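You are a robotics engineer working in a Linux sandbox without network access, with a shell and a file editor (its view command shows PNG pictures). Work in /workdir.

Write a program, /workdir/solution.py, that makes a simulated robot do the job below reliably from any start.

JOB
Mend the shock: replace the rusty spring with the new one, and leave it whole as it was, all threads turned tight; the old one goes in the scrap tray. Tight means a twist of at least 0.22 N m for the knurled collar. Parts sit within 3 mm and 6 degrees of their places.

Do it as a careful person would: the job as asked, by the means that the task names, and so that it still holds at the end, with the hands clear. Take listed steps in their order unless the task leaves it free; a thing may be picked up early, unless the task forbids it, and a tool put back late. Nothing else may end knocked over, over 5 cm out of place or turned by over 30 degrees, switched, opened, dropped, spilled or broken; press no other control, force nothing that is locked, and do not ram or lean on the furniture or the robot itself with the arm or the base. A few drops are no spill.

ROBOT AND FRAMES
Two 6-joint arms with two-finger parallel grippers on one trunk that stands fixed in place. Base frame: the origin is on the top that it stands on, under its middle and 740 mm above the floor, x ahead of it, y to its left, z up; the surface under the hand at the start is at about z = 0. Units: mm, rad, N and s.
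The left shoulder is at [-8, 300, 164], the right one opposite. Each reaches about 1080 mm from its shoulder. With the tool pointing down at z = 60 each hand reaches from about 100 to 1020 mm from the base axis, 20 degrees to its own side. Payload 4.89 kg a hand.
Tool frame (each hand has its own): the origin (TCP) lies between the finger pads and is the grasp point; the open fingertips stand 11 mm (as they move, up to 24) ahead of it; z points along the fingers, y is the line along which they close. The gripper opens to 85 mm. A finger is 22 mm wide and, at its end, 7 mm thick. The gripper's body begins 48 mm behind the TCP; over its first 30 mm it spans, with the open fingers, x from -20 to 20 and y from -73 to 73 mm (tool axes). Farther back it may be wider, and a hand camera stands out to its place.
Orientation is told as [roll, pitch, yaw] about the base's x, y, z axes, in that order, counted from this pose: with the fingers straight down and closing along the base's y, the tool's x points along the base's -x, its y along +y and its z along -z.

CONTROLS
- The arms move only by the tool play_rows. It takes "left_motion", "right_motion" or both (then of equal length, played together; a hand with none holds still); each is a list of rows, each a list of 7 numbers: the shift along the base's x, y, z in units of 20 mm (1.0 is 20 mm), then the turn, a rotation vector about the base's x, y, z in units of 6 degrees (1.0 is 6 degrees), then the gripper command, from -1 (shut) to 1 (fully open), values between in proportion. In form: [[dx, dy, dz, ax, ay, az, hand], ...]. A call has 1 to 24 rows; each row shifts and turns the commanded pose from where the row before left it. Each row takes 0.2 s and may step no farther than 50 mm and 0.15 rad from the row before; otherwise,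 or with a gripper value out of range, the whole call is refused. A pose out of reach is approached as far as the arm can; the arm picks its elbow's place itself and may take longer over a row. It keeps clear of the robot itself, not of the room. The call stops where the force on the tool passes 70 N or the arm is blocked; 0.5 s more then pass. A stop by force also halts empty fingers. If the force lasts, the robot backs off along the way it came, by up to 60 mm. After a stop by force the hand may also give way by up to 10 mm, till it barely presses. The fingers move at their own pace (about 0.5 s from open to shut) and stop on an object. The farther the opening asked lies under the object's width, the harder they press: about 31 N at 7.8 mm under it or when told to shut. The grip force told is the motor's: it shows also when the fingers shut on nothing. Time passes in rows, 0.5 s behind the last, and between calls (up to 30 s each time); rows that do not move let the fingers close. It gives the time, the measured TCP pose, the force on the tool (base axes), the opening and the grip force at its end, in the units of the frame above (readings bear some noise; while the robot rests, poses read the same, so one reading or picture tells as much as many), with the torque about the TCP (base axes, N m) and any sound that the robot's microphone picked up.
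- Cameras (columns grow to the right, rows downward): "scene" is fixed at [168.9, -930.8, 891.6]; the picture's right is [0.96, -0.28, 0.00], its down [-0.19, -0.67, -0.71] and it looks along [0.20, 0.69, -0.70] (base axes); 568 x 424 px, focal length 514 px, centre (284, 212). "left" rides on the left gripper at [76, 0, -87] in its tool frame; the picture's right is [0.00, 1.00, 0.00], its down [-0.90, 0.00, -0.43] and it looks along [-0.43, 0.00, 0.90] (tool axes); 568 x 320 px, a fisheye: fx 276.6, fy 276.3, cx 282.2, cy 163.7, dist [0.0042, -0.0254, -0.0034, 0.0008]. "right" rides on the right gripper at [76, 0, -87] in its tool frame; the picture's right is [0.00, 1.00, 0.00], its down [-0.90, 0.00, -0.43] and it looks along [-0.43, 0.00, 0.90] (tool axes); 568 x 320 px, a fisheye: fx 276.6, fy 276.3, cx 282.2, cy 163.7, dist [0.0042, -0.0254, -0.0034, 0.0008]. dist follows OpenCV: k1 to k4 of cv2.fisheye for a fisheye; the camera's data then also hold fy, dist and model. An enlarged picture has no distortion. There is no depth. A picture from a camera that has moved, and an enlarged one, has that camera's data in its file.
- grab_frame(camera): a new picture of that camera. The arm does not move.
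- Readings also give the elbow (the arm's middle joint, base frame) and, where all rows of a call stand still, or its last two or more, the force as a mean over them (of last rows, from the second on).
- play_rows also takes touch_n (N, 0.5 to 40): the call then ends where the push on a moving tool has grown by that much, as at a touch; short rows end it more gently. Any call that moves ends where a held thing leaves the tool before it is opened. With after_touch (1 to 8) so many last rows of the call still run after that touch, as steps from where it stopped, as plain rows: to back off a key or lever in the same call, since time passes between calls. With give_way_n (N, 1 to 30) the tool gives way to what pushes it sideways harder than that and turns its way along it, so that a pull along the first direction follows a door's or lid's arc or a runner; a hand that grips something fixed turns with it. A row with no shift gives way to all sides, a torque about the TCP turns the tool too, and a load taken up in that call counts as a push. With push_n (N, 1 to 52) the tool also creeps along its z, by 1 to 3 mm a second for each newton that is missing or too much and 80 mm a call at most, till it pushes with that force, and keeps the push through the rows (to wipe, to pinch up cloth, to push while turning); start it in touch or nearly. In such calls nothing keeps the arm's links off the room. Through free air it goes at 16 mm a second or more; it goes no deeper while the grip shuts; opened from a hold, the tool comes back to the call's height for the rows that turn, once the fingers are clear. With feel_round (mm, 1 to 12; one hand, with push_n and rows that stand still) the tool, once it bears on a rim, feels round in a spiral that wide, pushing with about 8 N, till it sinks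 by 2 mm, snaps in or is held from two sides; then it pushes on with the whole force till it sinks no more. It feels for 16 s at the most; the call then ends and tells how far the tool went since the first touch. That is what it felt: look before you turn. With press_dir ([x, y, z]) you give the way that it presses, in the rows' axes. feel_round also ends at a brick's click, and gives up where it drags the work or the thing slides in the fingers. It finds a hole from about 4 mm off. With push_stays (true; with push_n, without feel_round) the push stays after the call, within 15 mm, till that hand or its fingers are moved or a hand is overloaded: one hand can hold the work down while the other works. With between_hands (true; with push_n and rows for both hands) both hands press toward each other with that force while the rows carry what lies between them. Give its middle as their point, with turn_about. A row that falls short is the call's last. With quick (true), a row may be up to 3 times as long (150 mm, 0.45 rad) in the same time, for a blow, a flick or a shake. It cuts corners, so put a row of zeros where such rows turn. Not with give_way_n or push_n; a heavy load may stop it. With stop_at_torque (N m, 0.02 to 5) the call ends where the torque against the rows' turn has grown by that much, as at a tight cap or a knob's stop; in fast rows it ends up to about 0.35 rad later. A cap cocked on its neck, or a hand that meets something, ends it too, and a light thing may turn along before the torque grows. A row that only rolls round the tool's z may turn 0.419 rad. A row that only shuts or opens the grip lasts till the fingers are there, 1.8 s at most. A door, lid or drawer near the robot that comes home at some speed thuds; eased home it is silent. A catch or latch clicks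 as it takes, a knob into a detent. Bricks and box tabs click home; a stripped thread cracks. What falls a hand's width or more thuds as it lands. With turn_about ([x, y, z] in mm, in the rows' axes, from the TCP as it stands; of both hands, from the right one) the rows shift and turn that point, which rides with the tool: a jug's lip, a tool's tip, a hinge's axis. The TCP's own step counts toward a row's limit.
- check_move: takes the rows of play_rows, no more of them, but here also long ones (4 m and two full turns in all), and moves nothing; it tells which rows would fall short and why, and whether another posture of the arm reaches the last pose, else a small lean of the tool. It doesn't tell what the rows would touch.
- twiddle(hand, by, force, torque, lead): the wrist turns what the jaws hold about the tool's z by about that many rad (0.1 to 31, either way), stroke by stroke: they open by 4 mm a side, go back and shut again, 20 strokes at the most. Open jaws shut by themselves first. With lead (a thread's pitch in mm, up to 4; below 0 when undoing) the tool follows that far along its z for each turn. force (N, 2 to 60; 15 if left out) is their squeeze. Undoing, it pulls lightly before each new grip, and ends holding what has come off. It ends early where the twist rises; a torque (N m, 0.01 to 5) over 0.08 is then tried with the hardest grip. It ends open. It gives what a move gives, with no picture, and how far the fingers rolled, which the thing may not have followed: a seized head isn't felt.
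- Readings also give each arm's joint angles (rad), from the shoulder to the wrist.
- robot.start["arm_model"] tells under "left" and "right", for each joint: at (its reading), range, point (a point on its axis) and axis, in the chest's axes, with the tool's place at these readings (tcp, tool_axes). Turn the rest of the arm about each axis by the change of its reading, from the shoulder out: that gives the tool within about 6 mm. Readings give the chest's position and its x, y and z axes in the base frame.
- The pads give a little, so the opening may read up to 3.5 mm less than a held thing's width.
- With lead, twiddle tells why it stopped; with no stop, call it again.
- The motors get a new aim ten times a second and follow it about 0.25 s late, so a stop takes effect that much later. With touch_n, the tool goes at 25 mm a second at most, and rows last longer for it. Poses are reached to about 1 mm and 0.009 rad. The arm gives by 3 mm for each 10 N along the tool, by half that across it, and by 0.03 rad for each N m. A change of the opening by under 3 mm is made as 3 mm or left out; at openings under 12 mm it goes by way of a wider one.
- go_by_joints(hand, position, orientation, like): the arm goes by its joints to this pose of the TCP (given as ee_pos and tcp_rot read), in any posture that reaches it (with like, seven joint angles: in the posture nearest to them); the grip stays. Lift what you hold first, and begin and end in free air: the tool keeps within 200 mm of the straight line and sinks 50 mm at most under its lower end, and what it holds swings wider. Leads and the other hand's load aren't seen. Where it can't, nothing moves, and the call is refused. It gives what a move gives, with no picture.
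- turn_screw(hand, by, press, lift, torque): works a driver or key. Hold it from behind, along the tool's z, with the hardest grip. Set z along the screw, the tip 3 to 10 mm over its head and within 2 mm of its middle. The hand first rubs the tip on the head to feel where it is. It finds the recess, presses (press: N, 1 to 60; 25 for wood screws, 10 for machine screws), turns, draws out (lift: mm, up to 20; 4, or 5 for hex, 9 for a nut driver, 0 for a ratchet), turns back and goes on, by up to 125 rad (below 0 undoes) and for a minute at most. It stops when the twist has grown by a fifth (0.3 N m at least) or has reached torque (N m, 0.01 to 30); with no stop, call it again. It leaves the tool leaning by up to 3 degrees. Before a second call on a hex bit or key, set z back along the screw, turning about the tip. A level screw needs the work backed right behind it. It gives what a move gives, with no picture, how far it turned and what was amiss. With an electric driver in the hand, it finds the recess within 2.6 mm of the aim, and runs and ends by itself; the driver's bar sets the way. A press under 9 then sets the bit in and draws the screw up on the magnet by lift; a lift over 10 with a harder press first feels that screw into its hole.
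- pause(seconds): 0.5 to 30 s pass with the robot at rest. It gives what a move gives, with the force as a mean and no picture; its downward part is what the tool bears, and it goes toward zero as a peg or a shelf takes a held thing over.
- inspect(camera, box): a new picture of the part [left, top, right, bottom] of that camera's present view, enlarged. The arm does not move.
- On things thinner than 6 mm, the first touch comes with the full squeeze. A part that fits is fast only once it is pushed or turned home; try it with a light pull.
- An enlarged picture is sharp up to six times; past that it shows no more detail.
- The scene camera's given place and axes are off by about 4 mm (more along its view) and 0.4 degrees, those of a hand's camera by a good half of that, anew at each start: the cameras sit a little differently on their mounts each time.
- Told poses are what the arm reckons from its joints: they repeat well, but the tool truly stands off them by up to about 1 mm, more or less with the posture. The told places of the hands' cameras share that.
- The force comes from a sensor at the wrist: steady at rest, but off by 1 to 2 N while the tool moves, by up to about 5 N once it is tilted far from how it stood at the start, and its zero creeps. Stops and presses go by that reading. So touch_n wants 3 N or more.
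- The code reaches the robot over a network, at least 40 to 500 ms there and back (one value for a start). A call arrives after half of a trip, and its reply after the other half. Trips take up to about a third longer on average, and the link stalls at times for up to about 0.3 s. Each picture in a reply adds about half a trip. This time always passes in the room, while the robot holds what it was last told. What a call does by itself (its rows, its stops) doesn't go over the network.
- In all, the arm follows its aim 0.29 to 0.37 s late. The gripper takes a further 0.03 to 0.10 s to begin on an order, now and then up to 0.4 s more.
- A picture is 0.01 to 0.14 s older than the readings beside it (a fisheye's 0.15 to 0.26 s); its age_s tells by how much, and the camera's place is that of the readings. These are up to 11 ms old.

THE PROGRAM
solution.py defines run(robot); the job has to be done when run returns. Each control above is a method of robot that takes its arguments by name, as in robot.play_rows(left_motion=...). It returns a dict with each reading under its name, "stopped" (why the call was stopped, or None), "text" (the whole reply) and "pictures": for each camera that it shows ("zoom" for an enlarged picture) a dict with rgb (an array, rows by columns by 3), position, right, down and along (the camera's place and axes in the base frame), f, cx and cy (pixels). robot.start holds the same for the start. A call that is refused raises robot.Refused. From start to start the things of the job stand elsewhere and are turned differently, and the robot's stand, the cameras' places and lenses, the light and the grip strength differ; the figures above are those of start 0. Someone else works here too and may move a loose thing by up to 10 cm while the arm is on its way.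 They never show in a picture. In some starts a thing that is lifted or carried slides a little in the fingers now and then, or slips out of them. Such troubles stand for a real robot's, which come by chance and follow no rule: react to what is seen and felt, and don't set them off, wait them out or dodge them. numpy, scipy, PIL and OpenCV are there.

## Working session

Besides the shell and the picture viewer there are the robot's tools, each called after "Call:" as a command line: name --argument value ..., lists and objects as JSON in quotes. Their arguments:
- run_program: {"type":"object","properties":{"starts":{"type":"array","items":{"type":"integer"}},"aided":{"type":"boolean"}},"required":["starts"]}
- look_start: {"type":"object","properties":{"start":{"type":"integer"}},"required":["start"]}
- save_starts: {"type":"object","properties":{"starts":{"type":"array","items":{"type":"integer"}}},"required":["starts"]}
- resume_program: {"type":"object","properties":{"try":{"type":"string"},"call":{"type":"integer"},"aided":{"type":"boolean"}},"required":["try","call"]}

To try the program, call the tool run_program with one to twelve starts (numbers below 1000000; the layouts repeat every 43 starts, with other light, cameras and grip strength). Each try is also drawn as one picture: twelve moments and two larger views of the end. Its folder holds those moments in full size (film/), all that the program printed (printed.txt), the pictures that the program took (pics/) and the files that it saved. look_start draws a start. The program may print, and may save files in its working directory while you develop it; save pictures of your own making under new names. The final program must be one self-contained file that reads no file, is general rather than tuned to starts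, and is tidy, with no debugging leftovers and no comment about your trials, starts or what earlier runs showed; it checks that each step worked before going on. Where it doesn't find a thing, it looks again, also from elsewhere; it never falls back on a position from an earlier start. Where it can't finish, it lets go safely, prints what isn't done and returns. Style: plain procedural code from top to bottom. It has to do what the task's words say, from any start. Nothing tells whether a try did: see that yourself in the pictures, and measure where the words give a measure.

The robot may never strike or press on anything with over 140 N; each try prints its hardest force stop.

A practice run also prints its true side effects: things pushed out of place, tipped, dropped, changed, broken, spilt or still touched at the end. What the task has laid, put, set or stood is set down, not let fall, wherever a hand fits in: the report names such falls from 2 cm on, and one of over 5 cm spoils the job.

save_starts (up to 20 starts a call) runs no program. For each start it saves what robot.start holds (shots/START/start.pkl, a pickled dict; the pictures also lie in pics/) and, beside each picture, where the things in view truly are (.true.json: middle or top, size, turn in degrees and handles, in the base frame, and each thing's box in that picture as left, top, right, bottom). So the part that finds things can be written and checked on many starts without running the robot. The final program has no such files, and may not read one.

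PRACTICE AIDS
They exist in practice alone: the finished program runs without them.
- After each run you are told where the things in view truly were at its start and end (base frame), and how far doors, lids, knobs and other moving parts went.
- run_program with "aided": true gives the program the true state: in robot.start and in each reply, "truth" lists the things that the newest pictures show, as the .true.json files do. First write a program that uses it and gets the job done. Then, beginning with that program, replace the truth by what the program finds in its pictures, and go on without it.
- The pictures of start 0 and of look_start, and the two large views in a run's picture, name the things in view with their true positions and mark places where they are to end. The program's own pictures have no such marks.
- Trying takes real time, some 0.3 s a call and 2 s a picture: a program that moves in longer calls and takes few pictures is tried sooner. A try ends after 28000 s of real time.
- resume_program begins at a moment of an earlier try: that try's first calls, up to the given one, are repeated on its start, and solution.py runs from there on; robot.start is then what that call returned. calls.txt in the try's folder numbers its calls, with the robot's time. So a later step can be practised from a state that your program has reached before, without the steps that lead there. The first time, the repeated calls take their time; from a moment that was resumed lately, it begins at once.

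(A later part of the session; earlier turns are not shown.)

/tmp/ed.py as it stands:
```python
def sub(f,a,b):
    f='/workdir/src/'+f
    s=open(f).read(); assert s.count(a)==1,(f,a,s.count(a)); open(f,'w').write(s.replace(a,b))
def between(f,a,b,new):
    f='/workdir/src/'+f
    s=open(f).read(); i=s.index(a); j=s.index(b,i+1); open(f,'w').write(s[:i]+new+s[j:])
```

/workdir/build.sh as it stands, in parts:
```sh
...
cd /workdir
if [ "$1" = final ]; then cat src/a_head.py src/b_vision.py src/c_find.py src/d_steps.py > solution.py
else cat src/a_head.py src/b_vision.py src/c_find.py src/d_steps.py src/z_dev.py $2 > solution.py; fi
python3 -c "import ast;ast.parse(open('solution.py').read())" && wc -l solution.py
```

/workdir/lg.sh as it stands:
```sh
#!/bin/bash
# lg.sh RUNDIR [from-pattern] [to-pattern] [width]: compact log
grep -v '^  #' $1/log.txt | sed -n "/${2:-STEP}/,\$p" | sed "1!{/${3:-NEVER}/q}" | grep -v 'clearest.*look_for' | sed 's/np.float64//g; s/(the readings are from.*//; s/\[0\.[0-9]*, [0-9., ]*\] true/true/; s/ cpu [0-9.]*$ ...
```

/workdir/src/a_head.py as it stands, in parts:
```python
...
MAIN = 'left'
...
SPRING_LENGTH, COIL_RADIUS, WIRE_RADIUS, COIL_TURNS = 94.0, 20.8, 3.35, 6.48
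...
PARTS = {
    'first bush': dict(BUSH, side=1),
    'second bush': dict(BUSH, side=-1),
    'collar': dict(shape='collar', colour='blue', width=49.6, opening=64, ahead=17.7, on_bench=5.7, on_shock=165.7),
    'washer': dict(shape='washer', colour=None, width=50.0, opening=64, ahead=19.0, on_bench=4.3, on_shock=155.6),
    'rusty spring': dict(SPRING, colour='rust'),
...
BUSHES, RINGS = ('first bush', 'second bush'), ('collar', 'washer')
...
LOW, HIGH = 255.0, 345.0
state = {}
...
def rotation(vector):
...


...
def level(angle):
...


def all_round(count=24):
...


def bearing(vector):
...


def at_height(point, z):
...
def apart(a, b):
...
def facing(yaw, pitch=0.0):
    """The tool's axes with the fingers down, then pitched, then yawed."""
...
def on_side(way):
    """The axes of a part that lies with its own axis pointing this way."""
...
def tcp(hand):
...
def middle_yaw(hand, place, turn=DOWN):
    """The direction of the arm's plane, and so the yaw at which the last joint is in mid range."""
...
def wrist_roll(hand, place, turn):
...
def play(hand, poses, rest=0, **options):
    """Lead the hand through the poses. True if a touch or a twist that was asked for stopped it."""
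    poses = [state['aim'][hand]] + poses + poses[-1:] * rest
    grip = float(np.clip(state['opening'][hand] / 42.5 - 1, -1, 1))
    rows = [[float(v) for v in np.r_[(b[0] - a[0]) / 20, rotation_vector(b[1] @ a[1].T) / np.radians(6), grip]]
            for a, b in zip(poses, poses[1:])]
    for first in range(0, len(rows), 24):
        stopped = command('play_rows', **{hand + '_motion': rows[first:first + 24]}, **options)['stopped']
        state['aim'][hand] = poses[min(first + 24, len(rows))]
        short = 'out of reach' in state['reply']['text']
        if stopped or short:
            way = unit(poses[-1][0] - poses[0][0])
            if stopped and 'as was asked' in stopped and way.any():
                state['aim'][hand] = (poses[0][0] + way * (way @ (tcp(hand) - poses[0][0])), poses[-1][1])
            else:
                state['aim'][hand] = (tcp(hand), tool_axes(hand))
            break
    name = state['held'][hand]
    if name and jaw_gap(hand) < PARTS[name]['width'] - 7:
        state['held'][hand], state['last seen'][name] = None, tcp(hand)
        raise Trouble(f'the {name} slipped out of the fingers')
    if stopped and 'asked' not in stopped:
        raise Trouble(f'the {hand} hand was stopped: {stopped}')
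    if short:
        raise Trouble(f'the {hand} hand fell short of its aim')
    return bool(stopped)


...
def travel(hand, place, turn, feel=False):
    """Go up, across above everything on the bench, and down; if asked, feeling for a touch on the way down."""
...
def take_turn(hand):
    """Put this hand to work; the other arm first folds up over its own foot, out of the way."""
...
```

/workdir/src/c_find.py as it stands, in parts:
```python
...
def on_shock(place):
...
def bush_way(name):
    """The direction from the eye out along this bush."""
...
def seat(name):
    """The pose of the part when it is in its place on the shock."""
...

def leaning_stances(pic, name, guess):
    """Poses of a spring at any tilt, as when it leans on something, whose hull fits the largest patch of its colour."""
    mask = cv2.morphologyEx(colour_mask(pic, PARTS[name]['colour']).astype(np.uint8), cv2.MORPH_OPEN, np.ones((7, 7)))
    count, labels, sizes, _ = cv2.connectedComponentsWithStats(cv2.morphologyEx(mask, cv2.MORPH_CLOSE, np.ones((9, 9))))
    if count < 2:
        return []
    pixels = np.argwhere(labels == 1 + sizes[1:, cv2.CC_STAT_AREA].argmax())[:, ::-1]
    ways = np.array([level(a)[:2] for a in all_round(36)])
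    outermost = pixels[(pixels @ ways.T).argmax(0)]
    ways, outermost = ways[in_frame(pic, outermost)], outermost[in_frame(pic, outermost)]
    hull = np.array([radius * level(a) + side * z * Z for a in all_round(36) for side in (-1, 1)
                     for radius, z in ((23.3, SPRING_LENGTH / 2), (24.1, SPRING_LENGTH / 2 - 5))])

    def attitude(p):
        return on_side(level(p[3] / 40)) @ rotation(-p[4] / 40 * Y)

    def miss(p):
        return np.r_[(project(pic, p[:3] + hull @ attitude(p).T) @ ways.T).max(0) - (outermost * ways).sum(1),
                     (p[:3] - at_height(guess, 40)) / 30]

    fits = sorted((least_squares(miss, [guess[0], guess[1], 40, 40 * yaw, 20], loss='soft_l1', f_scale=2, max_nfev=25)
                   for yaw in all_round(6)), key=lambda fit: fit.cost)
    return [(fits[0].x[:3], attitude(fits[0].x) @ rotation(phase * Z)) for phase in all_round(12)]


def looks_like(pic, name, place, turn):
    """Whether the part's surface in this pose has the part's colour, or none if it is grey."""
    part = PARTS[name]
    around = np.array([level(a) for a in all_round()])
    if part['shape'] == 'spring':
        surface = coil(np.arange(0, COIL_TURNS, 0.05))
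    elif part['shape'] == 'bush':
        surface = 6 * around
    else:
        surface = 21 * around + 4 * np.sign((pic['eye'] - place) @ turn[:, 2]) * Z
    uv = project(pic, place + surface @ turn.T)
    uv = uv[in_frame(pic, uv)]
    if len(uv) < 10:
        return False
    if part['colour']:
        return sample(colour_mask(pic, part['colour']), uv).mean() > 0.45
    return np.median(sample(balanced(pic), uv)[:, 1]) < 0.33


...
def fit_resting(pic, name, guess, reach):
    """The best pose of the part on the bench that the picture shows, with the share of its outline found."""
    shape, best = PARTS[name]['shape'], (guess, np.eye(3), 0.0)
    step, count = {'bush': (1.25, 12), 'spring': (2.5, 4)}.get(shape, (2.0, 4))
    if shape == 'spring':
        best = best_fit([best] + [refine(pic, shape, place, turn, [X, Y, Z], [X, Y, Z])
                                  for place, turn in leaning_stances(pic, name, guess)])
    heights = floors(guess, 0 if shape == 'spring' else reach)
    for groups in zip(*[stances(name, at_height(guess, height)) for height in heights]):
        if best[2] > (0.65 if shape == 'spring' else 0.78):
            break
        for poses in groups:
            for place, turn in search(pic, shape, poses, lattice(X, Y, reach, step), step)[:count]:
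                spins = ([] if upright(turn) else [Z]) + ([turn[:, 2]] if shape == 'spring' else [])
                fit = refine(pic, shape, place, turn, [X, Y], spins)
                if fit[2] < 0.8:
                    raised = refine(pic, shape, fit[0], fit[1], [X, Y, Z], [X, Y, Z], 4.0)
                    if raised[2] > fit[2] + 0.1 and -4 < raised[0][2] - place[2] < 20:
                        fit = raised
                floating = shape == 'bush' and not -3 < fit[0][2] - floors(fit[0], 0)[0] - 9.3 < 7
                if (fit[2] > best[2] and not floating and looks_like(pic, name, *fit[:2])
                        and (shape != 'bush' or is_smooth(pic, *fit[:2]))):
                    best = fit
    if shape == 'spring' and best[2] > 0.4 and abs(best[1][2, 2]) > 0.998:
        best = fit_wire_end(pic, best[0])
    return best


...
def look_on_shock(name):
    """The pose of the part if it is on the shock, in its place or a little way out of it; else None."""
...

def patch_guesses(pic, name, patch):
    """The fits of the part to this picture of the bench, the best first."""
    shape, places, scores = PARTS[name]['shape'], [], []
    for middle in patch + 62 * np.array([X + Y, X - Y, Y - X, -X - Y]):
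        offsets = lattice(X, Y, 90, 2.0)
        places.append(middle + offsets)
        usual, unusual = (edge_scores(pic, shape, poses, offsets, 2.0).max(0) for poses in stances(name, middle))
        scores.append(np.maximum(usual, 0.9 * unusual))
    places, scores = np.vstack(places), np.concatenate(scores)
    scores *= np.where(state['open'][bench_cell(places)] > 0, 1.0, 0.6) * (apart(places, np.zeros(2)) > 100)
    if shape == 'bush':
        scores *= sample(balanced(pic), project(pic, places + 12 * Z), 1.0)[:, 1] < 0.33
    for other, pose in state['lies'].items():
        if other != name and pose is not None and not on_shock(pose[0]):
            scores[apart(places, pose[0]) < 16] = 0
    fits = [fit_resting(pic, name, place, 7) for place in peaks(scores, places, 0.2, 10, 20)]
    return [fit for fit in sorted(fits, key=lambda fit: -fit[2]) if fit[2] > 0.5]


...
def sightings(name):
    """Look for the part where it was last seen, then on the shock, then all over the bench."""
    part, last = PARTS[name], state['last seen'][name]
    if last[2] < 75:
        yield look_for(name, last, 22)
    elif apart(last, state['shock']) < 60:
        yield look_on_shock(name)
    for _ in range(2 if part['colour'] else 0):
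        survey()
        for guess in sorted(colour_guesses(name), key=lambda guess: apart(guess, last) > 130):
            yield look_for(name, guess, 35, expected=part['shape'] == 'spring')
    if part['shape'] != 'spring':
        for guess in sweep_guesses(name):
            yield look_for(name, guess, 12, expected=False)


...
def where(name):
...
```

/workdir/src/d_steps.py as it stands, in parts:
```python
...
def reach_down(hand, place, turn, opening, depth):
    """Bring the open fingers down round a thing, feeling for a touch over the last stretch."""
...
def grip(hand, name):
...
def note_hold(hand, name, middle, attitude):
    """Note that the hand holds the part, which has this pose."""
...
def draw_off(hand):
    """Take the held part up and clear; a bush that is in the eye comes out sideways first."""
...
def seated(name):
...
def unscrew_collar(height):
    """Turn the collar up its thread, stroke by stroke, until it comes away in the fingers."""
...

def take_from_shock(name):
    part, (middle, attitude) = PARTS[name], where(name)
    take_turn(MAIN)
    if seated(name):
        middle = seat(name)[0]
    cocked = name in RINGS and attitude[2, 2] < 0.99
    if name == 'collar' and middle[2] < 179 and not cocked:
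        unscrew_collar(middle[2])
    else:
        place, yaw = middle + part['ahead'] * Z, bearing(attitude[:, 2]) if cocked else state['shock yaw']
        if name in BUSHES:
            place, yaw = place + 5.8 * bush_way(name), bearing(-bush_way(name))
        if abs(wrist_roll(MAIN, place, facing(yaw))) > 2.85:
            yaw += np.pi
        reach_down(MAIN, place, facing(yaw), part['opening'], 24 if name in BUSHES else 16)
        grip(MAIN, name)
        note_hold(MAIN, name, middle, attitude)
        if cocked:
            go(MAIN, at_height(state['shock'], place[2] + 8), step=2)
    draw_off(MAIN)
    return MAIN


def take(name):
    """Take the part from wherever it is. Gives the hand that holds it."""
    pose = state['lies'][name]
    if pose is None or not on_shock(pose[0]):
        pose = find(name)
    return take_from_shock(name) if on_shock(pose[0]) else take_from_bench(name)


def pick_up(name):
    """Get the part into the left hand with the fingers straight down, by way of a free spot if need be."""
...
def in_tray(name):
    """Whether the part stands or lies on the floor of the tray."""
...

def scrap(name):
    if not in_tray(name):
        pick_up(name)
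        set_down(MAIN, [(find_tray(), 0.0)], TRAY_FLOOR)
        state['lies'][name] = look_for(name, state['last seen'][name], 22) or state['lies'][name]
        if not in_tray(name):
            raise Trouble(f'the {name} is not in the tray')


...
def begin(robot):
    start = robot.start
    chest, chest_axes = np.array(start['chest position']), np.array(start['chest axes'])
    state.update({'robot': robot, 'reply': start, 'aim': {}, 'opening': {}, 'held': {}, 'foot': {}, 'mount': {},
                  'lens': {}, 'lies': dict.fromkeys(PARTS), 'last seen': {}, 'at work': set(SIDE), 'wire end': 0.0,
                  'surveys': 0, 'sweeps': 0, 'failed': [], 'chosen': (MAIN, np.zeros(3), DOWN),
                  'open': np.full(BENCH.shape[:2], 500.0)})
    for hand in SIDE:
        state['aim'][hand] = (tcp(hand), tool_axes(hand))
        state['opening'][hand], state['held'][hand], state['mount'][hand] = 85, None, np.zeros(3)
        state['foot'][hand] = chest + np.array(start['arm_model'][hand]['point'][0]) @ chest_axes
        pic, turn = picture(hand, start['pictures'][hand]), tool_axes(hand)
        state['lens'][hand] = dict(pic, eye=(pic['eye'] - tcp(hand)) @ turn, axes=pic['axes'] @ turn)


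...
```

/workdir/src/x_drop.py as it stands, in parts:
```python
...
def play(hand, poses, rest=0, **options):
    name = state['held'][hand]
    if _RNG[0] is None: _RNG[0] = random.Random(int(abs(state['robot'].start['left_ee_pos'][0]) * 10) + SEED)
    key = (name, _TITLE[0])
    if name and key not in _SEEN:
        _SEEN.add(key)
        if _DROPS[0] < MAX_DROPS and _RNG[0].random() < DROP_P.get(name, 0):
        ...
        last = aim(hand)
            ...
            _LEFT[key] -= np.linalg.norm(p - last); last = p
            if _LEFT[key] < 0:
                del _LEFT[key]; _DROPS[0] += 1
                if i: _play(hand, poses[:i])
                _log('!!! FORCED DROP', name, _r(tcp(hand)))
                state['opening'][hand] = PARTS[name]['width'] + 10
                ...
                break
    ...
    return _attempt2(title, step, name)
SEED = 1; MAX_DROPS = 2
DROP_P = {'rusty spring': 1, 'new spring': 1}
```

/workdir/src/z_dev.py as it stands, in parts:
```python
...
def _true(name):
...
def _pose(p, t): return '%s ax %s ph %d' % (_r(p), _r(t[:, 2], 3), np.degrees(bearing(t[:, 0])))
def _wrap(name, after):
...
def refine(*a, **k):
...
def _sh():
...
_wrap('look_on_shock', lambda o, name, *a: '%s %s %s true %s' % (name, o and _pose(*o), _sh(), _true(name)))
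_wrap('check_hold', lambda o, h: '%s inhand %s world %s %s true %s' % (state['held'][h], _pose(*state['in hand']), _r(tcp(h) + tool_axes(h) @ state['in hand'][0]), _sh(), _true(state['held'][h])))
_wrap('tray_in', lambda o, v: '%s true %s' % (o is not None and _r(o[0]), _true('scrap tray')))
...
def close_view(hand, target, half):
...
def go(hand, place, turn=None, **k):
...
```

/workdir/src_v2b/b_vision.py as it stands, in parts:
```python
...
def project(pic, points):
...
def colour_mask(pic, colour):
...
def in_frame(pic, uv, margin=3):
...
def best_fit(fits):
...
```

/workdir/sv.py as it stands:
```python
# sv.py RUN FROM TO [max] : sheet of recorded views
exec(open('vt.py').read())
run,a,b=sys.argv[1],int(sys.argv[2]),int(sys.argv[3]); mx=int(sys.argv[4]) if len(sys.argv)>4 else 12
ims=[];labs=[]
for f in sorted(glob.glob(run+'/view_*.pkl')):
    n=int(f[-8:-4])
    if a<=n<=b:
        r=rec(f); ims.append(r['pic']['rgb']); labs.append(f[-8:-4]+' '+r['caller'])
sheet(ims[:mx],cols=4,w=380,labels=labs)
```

Call:
run_program --starts '[0,5,9,11,13,15,16,17]' --aided true

```text
start 0: the program ran to its end; ended at 826 s after 479 calls; force stops 0; side effects: none; picture: runs/026_start0/film.png
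truly, at the start (base frame, mm): new spring middle [249.0, -208.0, 48.0], turned 82.0 degrees; nylon washer middle [350.0, -150.0, 155.0], turned -90.0 degrees; knurled collar middle [350.0, -150.0, 166.0], turned -90.0 degrees; eye bush middle [350.0, -139.0, 195.0], turned 90.0 degrees; eye bush middle [350.0, -161.0, 195.0], turned 90.0 degrees; rusty spring middle [350.0, -150.0, 104.0], turned -90.0 degrees; shock scrap top [430.0, 130.0, 4.0], turned -90.0 degrees; leaflet middle [684.0, -441.0, 133.0], turned -86.0 degrees; scrap tray middle [430.0, 130.0, 18.0], turned -90.0 degrees
truly, at the end (base frame, mm): new spring middle [349.0, -150.0, 104.0], turned -91.0 degrees; nylon washer middle [350.0, -150.0, 155.0], turned -66.0 degrees; knurled collar middle [350.0, -150.0, 166.0], turned -168.0 degrees; eye bush middle [350.0, -139.0, 195.0], turned 0.0 degrees; eye bush middle [350.0, -161.0, 195.0], turned 180.0 degrees; rusty spring middle [432.0, 130.0, 52.0], turned -138.0 degrees; shock scrap top [430.0, 130.0, 4.0], turned -90.0 degrees
Trying to put the rusty spring in the scrap tray: the rusty spring slipped out of the fingers.
Trying to fit the new spring: the new spring slipped out of the fingers.
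The shock is mended and the rusty spring is in the scrap tray.

start 5: the program ran to its end; ended at 1032 s after 491 calls; force stops 0; side effects: none; picture: runs/026_start5/film.png
truly, at the start (base frame, mm): new spring middle [492.0, -147.0, 48.0], turned -57.0 degrees; nylon washer middle [350.0, -50.0, 155.0], turned -90.0 degrees; knurled collar middle [350.0, -50.0, 166.0], turned -90.0 degrees; eye bush middle [350.0, -39.0, 195.0], turned 90.0 degrees; eye bush middle [350.0, -61.0, 195.0], turned 90.0 degrees; rusty spring middle [350.0, -50.0, 104.0], turned -90.0 degrees; shock scrap top [430.0, 230.0, 4.0], turned -90.0 degrees; leaflet middle [671.0, -200.0, 133.0], turned -94.0 degrees; scrap tray middle [430.0, 230.0, 18.0], turned -90.0 degrees
truly, at the end (base frame, mm): new spring middle [350.0, -50.0, 104.0], turned -91.0 degrees; nylon washer middle [350.0, -50.0, 155.0], turned -90.0 degrees; knurled collar middle [350.0, -50.0, 166.0], turned -144.0 degrees; eye bush middle [350.0, -39.0, 195.0], turned 0.0 degrees; eye bush middle [350.0, -61.0, 195.0], turned 180.0 degrees; rusty spring middle [432.0, 227.0, 52.0], turned -76.0 degrees; shock scrap top [430.0, 230.0, 4.0], turned -90.0 degrees
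Trying to put the rusty spring in the scrap tray: the rusty spring slipped out of the fingers.
Trying to fit the new spring: the new spring slipped out of the fingers.
Trying to fit the washer: the washer is no longer where it was.
Trying to push in the second bush: the second bush is not on its seat.
The shock is mended and the rusty spring is in the scrap tray.

start 9: the program ran to its end; ended at 753 s after 434 calls; force stops 0; side effects: none; picture: runs/026_start9/film.png
truly, at the start (base frame, mm): new spring middle [436.0, -142.0, 48.0], turned 2.0 degrees; nylon washer middle [350.0, 50.0, 155.0], turned -90.0 degrees; knurled collar middle [350.0, 50.0, 166.0], turned -90.0 degrees; eye bush middle [350.0, 61.0, 195.0], turned 90.0 degrees; eye bush middle [350.0, 39.0, 195.0], turned 90.0 degrees; rusty spring middle [350.0, 50.0, 104.0], turned -90.0 degrees; shock scrap top [430.0, 330.0, 4.0], turned -90.0 degrees; scrap tray middle [430.0, 330.0, 18.0], turned -90.0 degrees; wooden mallet middle [790.0, 550.0, 30.0], turned -82.0 degrees
truly, at the end (base frame, mm): new spring middle [350.0, 50.0, 104.0], turned -91.0 degrees; nylon washer middle [350.0, 50.0, 155.0], turned -76.0 degrees; knurled collar middle [350.0, 50.0, 166.0], turned -177.0 degrees; eye bush middle [350.0, 61.0, 195.0], turned 180.0 degrees; eye bush middle [350.0, 39.0, 195.0], turned 180.0 degrees; rusty spring middle [433.0, 330.0, 52.0], turned -28.0 degrees; shock scrap top [430.0, 330.0, 4.0], turned -90.0 degrees
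Trying to put the rusty spring in the scrap tray: the rusty spring slipped out of the fingers.
Trying to screw the collar tight: the collar slipped out of the fingers.
The shock is mended and the rusty spring is in the scrap tray.

start 11: the program ran to its end; ended at 710 s after 418 calls; force stops 0; side effects: none; picture: runs/026_start11/film.png
truly, at the start (base frame, mm): new spring middle [195.0, 125.0, 48.0], turned -81.0 degrees; nylon washer middle [350.0, 150.0, 155.0], turned -90.0 degrees; knurled collar middle [350.0, 150.0, 166.0], turned -90.0 degrees; eye bush middle [350.0, 161.0, 195.0], turned 90.0 degrees; eye bush middle [350.0, 139.0, 195.0], turned 90.0 degrees; rusty spring middle [350.0, 150.0, 104.0], turned -90.0 degrees; shock scrap top [430.0, 430.0, 4.0], turned -90.0 degrees; scrap tray middle [430.0, 430.0, 18.0], turned -90.0 degrees; leaflet middle [695.0, -67.0, 133.0], turned -72.0 degrees
truly, at the end (base frame, mm): new spring middle [349.0, 150.0, 104.0], turned -85.0 degrees; nylon washer middle [349.0, 150.0, 155.0], turned -120.0 degrees; knurled collar middle [350.0, 150.0, 166.0], turned -137.0 degrees; eye bush middle [350.0, 161.0, 195.0], turned 180.0 degrees; eye bush middle [350.0, 139.0, 195.0], turned 180.0 degrees; rusty spring middle [428.0, 430.0, 52.0], turned -68.0 degrees; shock scrap top [430.0, 430.0, 4.0], turned -90.0 degrees
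Trying to put the rusty spring in the scrap tray: the rusty spring slipped out of the fingers.
Trying to fit the new spring: the new spring slipped out of the fingers.
The shock is mended and the rusty spring is in the scrap tray.

start 13: the program ran to its end; ended at 801 s after 442 calls; force stops 0; side effects: none; picture: runs/026_start13/film.png
truly, at the start (base frame, mm): new spring middle [303.0, -272.0, 48.0], turned 6.0 degrees; nylon washer middle [350.0, -150.0, 155.0], turned -90.0 degrees; knurled collar middle [350.0, -150.0, 166.0], turned -90.0 degrees; eye bush middle [350.0, -139.0, 195.0], turned 90.0 degrees; eye bush middle [350.0, -161.0, 195.0], turned 90.0 degrees; rusty spring middle [350.0, -150.0, 104.0], turned -90.0 degrees; shock scrap top [430.0, 130.0, 4.0], turned -90.0 degrees; leaflet middle [589.0, -289.0, 133.0], turned -96.0 degrees
truly, at the end (base frame, mm): new spring middle [350.0, -151.0, 104.0], turned -91.0 degrees; nylon washer middle [349.0, -150.0, 155.0], turned -130.0 degrees; knurled collar middle [350.0, -150.0, 166.0], turned -159.0 degrees; eye bush middle [350.0, -139.0, 195.0], turned 0.0 degrees; eye bush middle [350.0, -161.0, 195.0], turned 180.0 degrees; rusty spring middle [428.0, 130.0, 52.0], turned -150.0 degrees; shock scrap top [429.0, 132.0, 4.0], turned -89.0 degrees
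Trying to put the rusty spring in the scrap tray: the rusty spring slipped out of the fingers.
The shock is mended and the rusty spring is in the scrap tray.

start 15: the program ran to its end; ended at 694 s after 420 calls; force stops 0; side effects: shock rusty was dropped, not set down; picture: runs/026_start15/film.png
truly, at the start (base frame, mm): new spring middle [153.0, -61.0, 48.0], turned 12.0 degrees; nylon washer middle [300.0, 0.0, 155.0], turned -90.0 degrees; knurled collar middle [300.0, 0.0, 166.0], turned -90.0 degrees; eye bush middle [300.0, 11.0, 195.0], turned 90.0 degrees; eye bush middle [300.0, -11.0, 195.0], turned 90.0 degrees; rusty spring middle [300.0, 0.0, 104.0], turned -90.0 degrees; shock scrap top [380.0, 280.0, 4.0], turned -90.0 degrees; leaflet middle [565.0, -257.0, 133.0], turned -81.0 degrees; scrap tray middle [380.0, 280.0, 18.0], turned -90.0 degrees
truly, at the end (base frame, mm): new spring middle [300.0, 0.0, 104.0], turned -93.0 degrees; nylon washer middle [300.0, 0.0, 155.0], turned -90.0 degrees; knurled collar middle [300.0, 0.0, 166.0], turned -170.0 degrees; eye bush middle [300.0, 11.0, 195.0], turned 0.0 degrees; eye bush middle [300.0, -11.0, 195.0], turned 180.0 degrees; rusty spring middle [376.0, 277.0, 52.0], turned -90.0 degrees; shock scrap top [380.0, 280.0, 4.0], turned -90.0 degrees; scrap tray middle [380.0, 280.0, 18.0], turned -90.0 degrees
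Trying to put the rusty spring in the scrap tray: the rusty spring slipped out of the fingers.
Trying to fit the new spring: the new spring slipped out of the fingers.
The shock is mended and the rusty spring is in the scrap tray.

start 16: the program ran to its end; ended at 1220 s after 597 calls; force stops 1, the hardest at 79 N; side effects: none; picture: runs/026_start16/film.png
truly, at the start (base frame, mm): new spring middle [257.0, -161.0, 48.0], turned 70.0 degrees; nylon washer middle [350.0, -150.0, 155.0], turned -90.0 degrees; knurled collar middle [350.0, -150.0, 166.0], turned -90.0 degrees; eye bush middle [350.0, -139.0, 195.0], turned 90.0 degrees; eye bush middle [350.0, -161.0, 195.0], turned 90.0 degrees; rusty spring middle [350.0, -150.0, 104.0], turned -90.0 degrees; shock scrap top [430.0, 130.0, 4.0], turned -90.0 degrees; leaflet middle [657.0, -313.0, 133.0], turned -108.0 degrees; scrap tray middle [430.0, 130.0, 18.0], turned -90.0 degrees
truly, at the end (base frame, mm): new spring middle [350.0, -150.0, 104.0], turned -89.0 degrees; nylon washer middle [350.0, -150.0, 155.0], turned -119.0 degrees; knurled collar middle [350.0, -150.0, 166.0], turned 179.0 degrees; eye bush middle [350.0, -139.0, 195.0], turned 0.0 degrees; eye bush middle [350.0, -161.0, 195.0], turned 180.0 degrees; rusty spring middle [430.0, 128.0, 52.0], turned 100.0 degrees; shock scrap top [430.0, 130.0, 4.0], turned -90.0 degrees
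Trying to put the rusty spring in the scrap tray: the rusty spring slipped out of the fingers.
Trying to fit the new spring: the new spring slipped out of the fingers.
Trying to fit the new spring: the left hand was stopped: stopped in row 4 (left hand): the force on the tool passed its limit at 79 N (the readings are from after the stop); the commanded pose is now the measured one.
The shock is mended and the rusty spring is in the scrap tray.

start 17: the program ran to its end; ended at 870 s after 483 calls; force stops 0; side effects: shock rusty was dropped, not set down; picture: runs/026_start17/film.png
truly, at the start (base frame, mm): new spring middle [493.0, -125.0, 48.0], turned -158.0 degrees; nylon washer middle [350.0, -50.0, 155.0], turned -90.0 degrees; knurled collar middle [350.0, -50.0, 166.0], turned -90.0 degrees; eye bush middle [350.0, -39.0, 195.0], turned 90.0 degrees; eye bush middle [350.0, -61.0, 195.0], turned 90.0 degrees; rusty spring middle [350.0, -50.0, 104.0], turned -90.0 degrees; shock scrap top [430.0, 230.0, 4.0], turned -90.0 degrees; scrap tray middle [430.0, 230.0, 18.0], turned -90.0 degrees; leaflet middle [692.0, -211.0, 133.0], turned -93.0 degrees
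truly, at the end (base frame, mm): new spring middle [351.0, -50.0, 104.0], turned 84.0 degrees; nylon washer middle [350.0, -50.0, 155.0], turned -90.0 degrees; knurled collar middle [350.0, -50.0, 166.0], turned -168.0 degrees; eye bush middle [350.0, -39.0, 195.0], turned 0.0 degrees; eye bush middle [350.0, -61.0, 195.0], turned -180.0 degrees; rusty spring middle [430.0, 231.0, 52.0], turned -100.0 degrees; shock scrap top [430.0, 230.0, 4.0], turned -90.0 degrees
Trying to put the rusty spring in the scrap tray: the rusty spring slipped out of the fingers.
Trying to fit the new spring: the new spring slipped out of the fingers.
Trying to push in the second bush: the second bush is no longer where it was.
The shock is mended and the rusty spring is in the scrap tray.
```

```bash
cd /workdir && for s in 15 17; do echo == $s; ./lg.sh runs/026_start$s 'STEP put the rusty' 'STEP fit the new' 170 | head -24; done; echo; grep -h 'FORCED' runs/026_start*/log.txt | tr '\n' ';' | sed 's/!!! FORCED DROP//g'
```

```text
== 15
STEP put the rusty spring in the scrap tray call 144 t 256.5
* tray_in [376,278,0] true [([380,280,18],-90,0)]
* check_hold rusty spring inhand [-0.6,-0,58.2] ax [-0.009,-0.005,-1] ph 91 world [375.2,273.9,287.4] [0.83] true [([376,274,287],-92,1)]
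* clearest rusty spring left [374.9,278,109.7] yaw 0 pitch -0.01 crowd 0 from set_down
!!! FORCED DROP rusty spring [374.5,277.9,221.9]
PRINT Trying to put the rusty spring in the scrap tray: the rusty spring slipped out of the fingers.
* colour_guesses rusty spring [[372,276,0],[712,372,0],[760,408,0],[380,336,0]]
* fit rusty spring [375,276,52.9] ax [0,0,1] ph 92 0.72 true [([376,277,52],-90,0)]
* tray_in [380,278,0] true [([380,280,18],-90,0)]
STEP fit the new spring call 176 t 301.4
== 17
STEP put the rusty spring in the scrap tray call 142 t 268.8
* tray_in [428,230,0] true [([430,230,18],-90,0)]
* check_hold rusty spring inhand [0.3,-0,56.4] ax [0,0.003,-1] ph 91 world [429.1,232.6,288.4] [0.86] true [([430,231,288],-98,0)]
* clearest rusty spring left [428.3,229.9,107.9] yaw -15 pitch 0.00 crowd 0 from set_down
!!! FORCED DROP rusty spring [429.5,232.1,344.8]
PRINT Trying to put the rusty spring in the scrap tray: the rusty spring slipped out of the fingers.
* colour_guesses rusty spring [[428,232,0],[452,288,0],[760,324,0]]
* fit rusty spring [429.1,231.2,52.6] ax [0,0,1] ph 80 0.72 true [([430,231,52],-100,0)]
* tray_in [428,230,0] true [([430,230,18],-90,0)]
STEP fit the new spring call 171 t 312.4

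 rusty spring [349.4, -149.8, 345.3]; new spring [248.3, -207.6, 198.8]; rusty spring [349.7, 150.7, 344.9]; new spring [349.8, 151.0, 345.2]; rusty spring [377.4, -46.6, 344.9]; rusty spring [374.5, 277.9, 221.9]; new spring [151.6, -61.6, 235.8]; rusty spring [389.9, -11.9, 345.0]; new spring [350.4, -151.6, 344.4]; rusty spring [429.5, 232.1, 344.8]; new spring [438.3, -96.6, 344.6]; rusty spring [349.8, -50.7, 344.7]; new spring [464.0, -129.2, 344.7]; rusty spring [379.9, 155.2, 344.9];
```

```bash
cd /workdir && ./lg.sh runs/026_start16 'STEP fit the new' 'STEP fit the washer' 170 | head -44; grep -B7 -A3 'passed its limit' runs/026_start16/log.txt | cut -c1-190 | head -14; echo; ./lg.sh runs/026_start5 'STEP push in the second' 'STEP squeeze' 170
```

```text
STEP fit the new spring call 276 t 559.7
* fit new spring [256.5,-161.6,49.1] ax [0,0,1] ph -111 0.79 true [([257,-161,48],70,0)]
* clearest new spring left [256.5,-161.6,107.1] yaw 0 pitch 0.00 crowd 0 from take_from_bench
* precheck [-0.4,0.1,0] [0.88]
!!! FORCED DROP new spring [350.4,-151.6,344.4]
PRINT Trying to fit the new spring: the new spring slipped out of the fingers.
* look_on_shock new spring None true [([349,-159,202],-89,13)]
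* colour_guesses new spring [[344,-204,0],[344,-392,0],[352,-328,0],[628,-296,0]]
* fit new spring [344,-204,0] ax [0,0,1] ph 0 0.00 true [([347,-157,202],-92,10)]
* fit new spring [344,-392,0] ax [0,0,1] ph 0 0.00 true [([347,-157,202],-92,10)]
* fit new spring [352,-328,0] ax [0,0,1] ph 0 0.00 true [([347,-157,202],-92,10)]
* fit new spring [846.7,-384.2,-236.2] ax [-0.605,0.206,-0.769] ph -105 0.46 true [([347,-157,202],-92,10)]
* fit new spring [846.7,-384.2,-236.2] ax [0,0,1] ph 0 0.00 true [([347,-157,202],-92,10)]
* colour_guesses new spring [[384,-240,0],[380,-168,0],[368,-320,0],[380,-380,0]]
* fit new spring [384,-240,0] ax [0,0,1] ph 0 0.00 true [([347,-157,202],-92,10)]
PRINT Trying to fit the new spring: the left hand was stopped: stopped in row 4 (left hand): the force on the tool passed its limit at 79 N 
* look_on_shock new spring None true [([350,-158,202],-90,11)]
* colour_guesses new spring [[332,-288,0],[340,-228,0],[364,-156,0],[624,-296,0]]
* fit new spring [340,-228,0] ax [0,0,1] ph 0 0.00 true [([350,-158,202],-90,11)]
* fit new spring [350.3,-150.5,104.5] ax [0,0,1] ph 92 0.54 true [([350,-150,104],-89,0)]
* fit new spring [350.5,-151.5,55.5] ax [0,0,1] ph -84 0.39 true [([350,-150,104],-89,0)]
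* fit new spring [332,-288,0] ax [0,0,1] ph 0 0.00 true [([350,-150,104],-89,0)]
* fit new spring [848.8,-387.7,-239.7] ax [0.595,-0.196,0.78] ph 59 0.49 true [([350,-150,104],-89,0)]
* fit new spring [848.8,-387.7,-239.7] ax [0,0,1] ph 0 0.00 true [([350,-150,104],-89,0)]
* colour_guesses new spring [[348,-192,0],[352,-132,0],[356,-252,0],[632,-300,0]]
* fit new spring [350,-151.3,108.1] ax [0,0,1] ph 172 0.72 true [([350,-150,104],-89,0)]
* fit new spring [349.8,-150.3,104.9] ax [0,0,1] ph 92 0.73 true [([350,-150,104],-89,0)]
STEP fit the washer call 413 t 864.0
  #347 716.1 l [382.1, -241.7, 346.1] [0.0, 0.005, -0.525] F [0.7, -1.1, 1.4] Tz 0.01 w 84.8 0.0 
  #348 718.8 l [382.3, -242.1, 166.4] [0.0, 0.003, -0.524] F [0.4, -0.8, 1.4] Tz 0.01 w 84.8 0.0 
  #349 inspect left
* fit_resting look_for new spring [384.0, -240.0, 0.0] ax [0.0, 0.0, 1.0] ph 0 0.00 [0.06, 0.07, 0.07, 0.07, 0.08, 0.09, 0.06, 0.07] true [([347.0, -157.0, 202.0], -92.0, 10)] cpu 1.6
* clearest new spring left [380.0, -168.0, 165.0] yaw -59 pitch 0.00 crowd 72 from look_for cpu 0.1
  #350 722.8 l [382.6, -242.3, 256.7] [0.0, 0.002, -0.524] F [0.3, -0.7, 0.3] Tz 0.0 w 84.8 0.1 
  #351 724.6 l [378.1, -170.3, 256.7] [0.006, 0.0, -1.049] F [0.4, -0.6, 1.4] Tz 0.0 w 84.8 0.1 
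  #352 726.1 l [375.7, -179.1, 244.5] [-0.073, -0.018, -1.033] F [0.6, -0.2, 0.6] Tz -0.01 w 85.3 0.2 stopped in row 4 (left hand): the force on the tool passed its limit at 79 N (the readin
PRINT Trying to fit the new spring: the left hand was stopped: stopped in row 4 (left hand): the force on the tool passed its limit at 79 N (the readings are from after the stop); the comman
  #353 727.3 l [375.4, -179.1, 257.2] [-0.053, -0.024, -1.038] F [0.5, -0.8, 0.7] Tz -0.01 w 84.8 0.1 
  #354 729.9 l [350.6, -150.8, 257.1] [0.017, -0.005, -0.011] F [0.1, -1.4, 0.9] Tz -0.01 w 84.8 0.0 
  #355 inspect left

STEP push in the b2 call 441 t 937.1
* fit b2 [250.7,61.4,9.3] ax [0.707,-0.707,0] ph -45 0.83 true [([350,-38,195],2,90),([253,60,10],45,90)]
* clearest b2 left [246.8,65.3,26.3] yaw -45 pitch 0.00 crowd 0 from take_from_bench
* precheck [0.1,-0.3,0] [0.87]
* check_hold b2 inhand [-3.5,0,16.2] ax [-1,0.004,-0.029] ph 170 world [348.6,-80.9,240.2] [0.84] true [([350,-38,195],2,90),([349,-77,240],-179,90)]
* look_on_shock b2 [349.9,-67.7,196.7] ax [0.004,1,0] ph 89 [0.98] true [([350,-38,195],2,90),([350,-63,195],179,90)]
PRINT Trying to push in the b2: the b2 is not on its seat.
* look_on_shock b2 [349.9,-67.7,196.6] ax [0.004,1,0] ph 89 [0.97] true [([350,-38,195],2,90),([350,-63,195],179,90)]
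STEP squeeze the bushes home call 475 t 997.4
```

```bash
cd /workdir && python3 sv.py runs/026_start16 295 360 8; ls runs/026_start16/view_0[23]* | tr '\n' ' ' | sed 's/runs.026_start16.view_//g'
```

```text
0207.pkl 0212.pkl 0223.pkl 0228.pkl 0237.pkl 0242.pkl 0247.pkl 0261.pkl 0264.pkl 0273.pkl 0279.pkl 0284.pkl 0300.pkl 0303.pkl 0315.pkl 0319.pkl 0323.pkl 0327.pkl 0334.pkl 0349.pkl 0355.pkl 0358.pkl 0370.pkl 0374.pkl 0379.pkl 0383.pkl 0387.pkl 0394.pkl 
```

View /tmp/m.png

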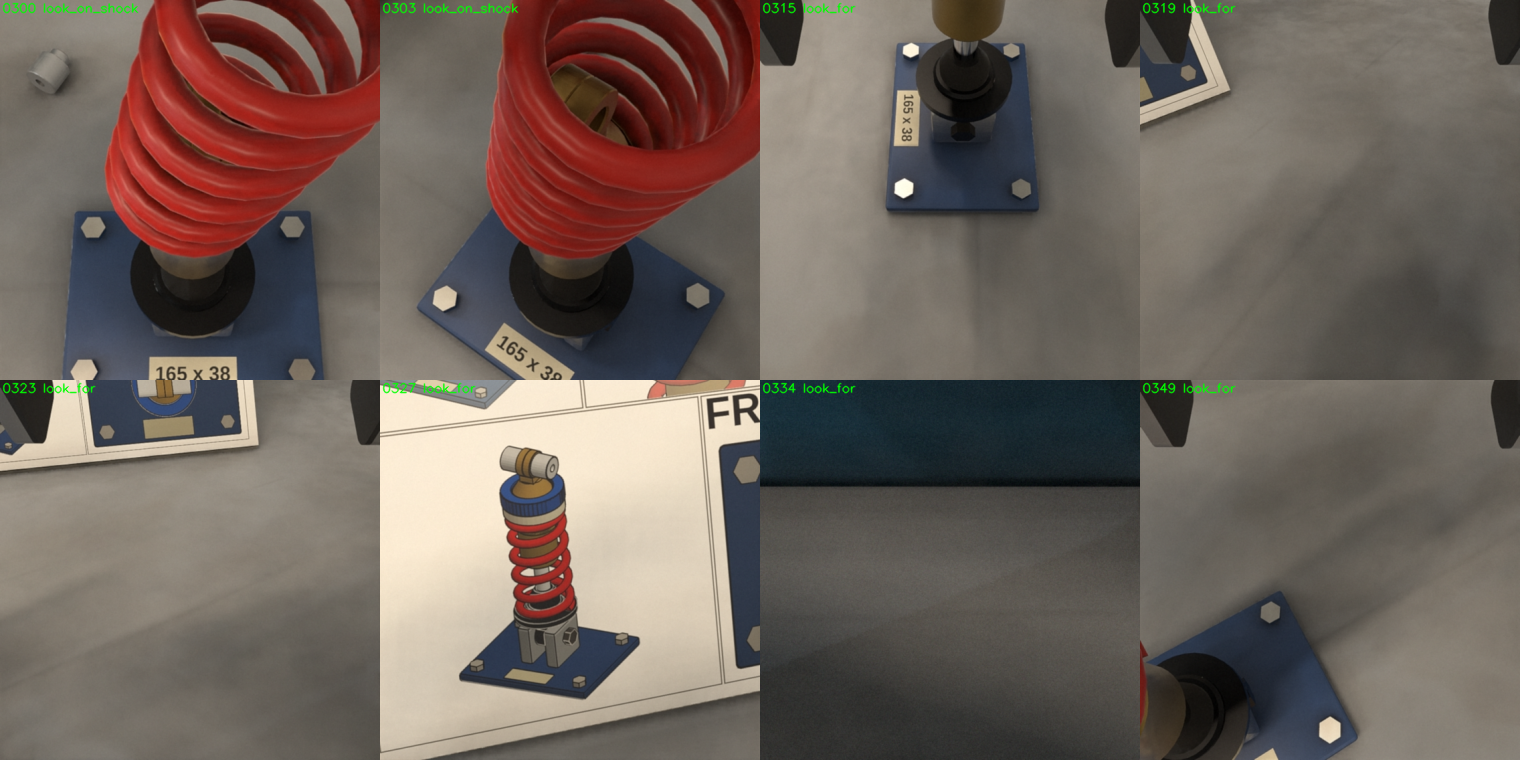

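```bash
cd /workdir && python3 - <<'E'
exec(open('/tmp/ed.py').read())
between('c_find.py','def leaning_stances','def looks_like','''def fit_leaning(pic, name, guess, slope):
    """Fit a spring at any tilt, as when it leans on something: first its hull to its patch of colour, then its wire."""
    mask = cv2.morphologyEx(colour_mask(pic, PARTS[name]['colour']).astype(np.uint8), cv2.MORPH_OPEN, np.ones((7, 7)))
    count, labels, sizes, _ = cv2.connectedComponentsWithStats(cv2.morphologyEx(mask, cv2.MORPH_CLOSE, np.ones((9, 9))))
    if count < 2:
        return guess, np.eye(3), 0.0
    pixels = np.argwhere(labels == 1 + sizes[1:, cv2.CC_STAT_AREA].argmax())[:, ::-1]
    ways = np.array([level(a)[:2] for a in all_round(36)])
    outermost = pixels[(pixels @ ways.T).argmax(0)]
    ways, outermost = ways[in_frame(pic, outermost)], outermost[in_frame(pic, outermost)]
    hull = np.array([radius * level(a) + side * z * Z for a in all_round(36) for side in (-1, 1)
                     for radius, z in ((23.3, SPRING_LENGTH / 2), (24.1, SPRING_LENGTH / 2 - 5))])

    def attitude(p):
        return on_side(level(p[3] / 40)) @ rotation(-p[4] / 40 * Y)

    def miss(p):
        return np.r_[(project(pic, p[:3] + hull @ attitude(p).T) @ ways.T).max(0) - (outermost * ways).sum(1),
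                     (p[:3] - guess) / 30]

    found = min((least_squares(miss, [*guess, 40 * yaw, 40 * slope], loss='soft_l1', f_scale=2, max_nfev=25)
                 for yaw in all_round(6)), key=lambda fit: fit.cost).x
    if np.linalg.norm(found[:3] - guess) > 110:
        return guess, np.eye(3), 0.0
    return best_fit(refine(pic, 'spring', found[:3], attitude(found) @ rotation(phase * Z), [X, Y, Z], [X, Y, Z])
                    for phase in all_round(12))


''')
sub('c_find.py','''        best = best_fit([best] + [refine(pic, shape, place, turn, [X, Y, Z], [X, Y, Z])
                                  for place, turn in leaning_stances(pic, name, guess)])
''','''        best = fit_leaning(pic, name, at_height(guess, 40), 0.5)
''')
sub('c_find.py','''def patch_guesses''','''def look_for_perched(name):
    """The pose of a spring that has caught on the shock's top, seen from well above it; else None."""
    hand = take_turn(MAIN)
    for roll in (0.0, 1.5):
        state['opening'][hand] = 85
        travel(hand, at_height(state['shock'], HIGH), facing(middle_yaw(hand, state['shock']) + roll))
        pic = close_view(hand, state['shock'], 80)
        pic['shock'] = state['shock'], rotation(state['shock yaw'] * Z)
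        place, turn, share = fit_leaning(pic, name, state['shock'], 1.3)
        if share > 0.5:
            return (place, turn) if on_shock(place) and place[2] > 130 else None
    return None


def patch_guesses''')
sub('c_find.py','''        yield look_on_shock(name)
    for _''','''        yield (look_for_perched(name) if part['shape'] == 'spring' else None) or look_on_shock(name)
    for _''')
between('d_steps.py','def take_from_shock','def take(name)','''def take_from_shock(name):
    part, (middle, attitude) = PARTS[name], where(name)
    take_turn(MAIN)
    if seated(name):
        middle = seat(name)[0]
    axis = attitude[:, 2] * np.sign(attitude[2, 2])
    cocked = name not in BUSHES and axis[2] < 0.99
    if name == 'collar' and middle[2] < 179 and not cocked:
        unscrew_collar(middle[2])
    else:
        place, yaw = middle + part['ahead'] * Z, state['shock yaw']
        if name in BUSHES:
            place, yaw = place + 5.8 * bush_way(name), bearing(-bush_way(name))
        if cocked:
            place, yaw = middle + (part['ahead'] - 18) * axis + 18 * Z, bearing(axis)
        if abs(wrist_roll(MAIN, place, facing(yaw))) > 2.85:
            yaw += np.pi
        reach_down(MAIN, place, facing(yaw), part['opening'], 24 if name in BUSHES else 16)
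        grip(MAIN, name)
        note_hold(MAIN, name, middle, attitude)
        if cocked and name in RINGS:
            go(MAIN, at_height(state['shock'], place[2] + 8), step=2)
    draw_off(MAIN)
    return MAIN


''')
sub('a_head.py',"""        state['held'][hand], state['last seen'][name] = None, tcp(hand)
""","""        state['held'][hand], state['last seen'][name], state['fallen'] = None, tcp(hand), name
""")
sub('d_steps.py','''def scrap(name):
    if not in_tray(name):
        pick_up(name)
''','''def scrap(name):
    """Stand the part in the tray; also if it has fallen in there."""
    if state['fallen'] == name or not in_tray(name):
        state['fallen'] = None
        pick_up(name)
''')
sub('d_steps.py',"""'surveys': 0, 'sweeps': 0, 'failed': [],""","""'surveys': 0, 'sweeps': 0, 'fallen': None, 'failed': [],""")
sub('z_dev.py',"_wrap('check_hold'","_wrap('look_for_perched', lambda o, name, *a: '%s %s %s true %s' % (name, o and _pose(*o), _sh(), _true(name)))\n_wrap('check_hold'")
s=open('src/x_drop.py').read()
s=s.replace("if _LEFT[key] < 0:","if TRIGGER(name, p, _LEFT[key]):")
s=s[:s.index('SEED = 1')]+'''SEED = 1; MAX_DROPS = 2
DROP_P = {'rusty spring': 1, 'new spring': 1}
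def TRIGGER(name, p, left):
    if name == 'new spring': return apart(p, state['shock']) < 14 and p[2] > 300
    return apart(p, state['tray'][0]) < 45
'''
open('src/x_drop.py','w').write(s)
E
./build.sh final && python3 lint.py && ./build.sh dev src/x_drop.py
```

```text
1654 solution.py
unused ['run']
long []
1780 solution.py
```

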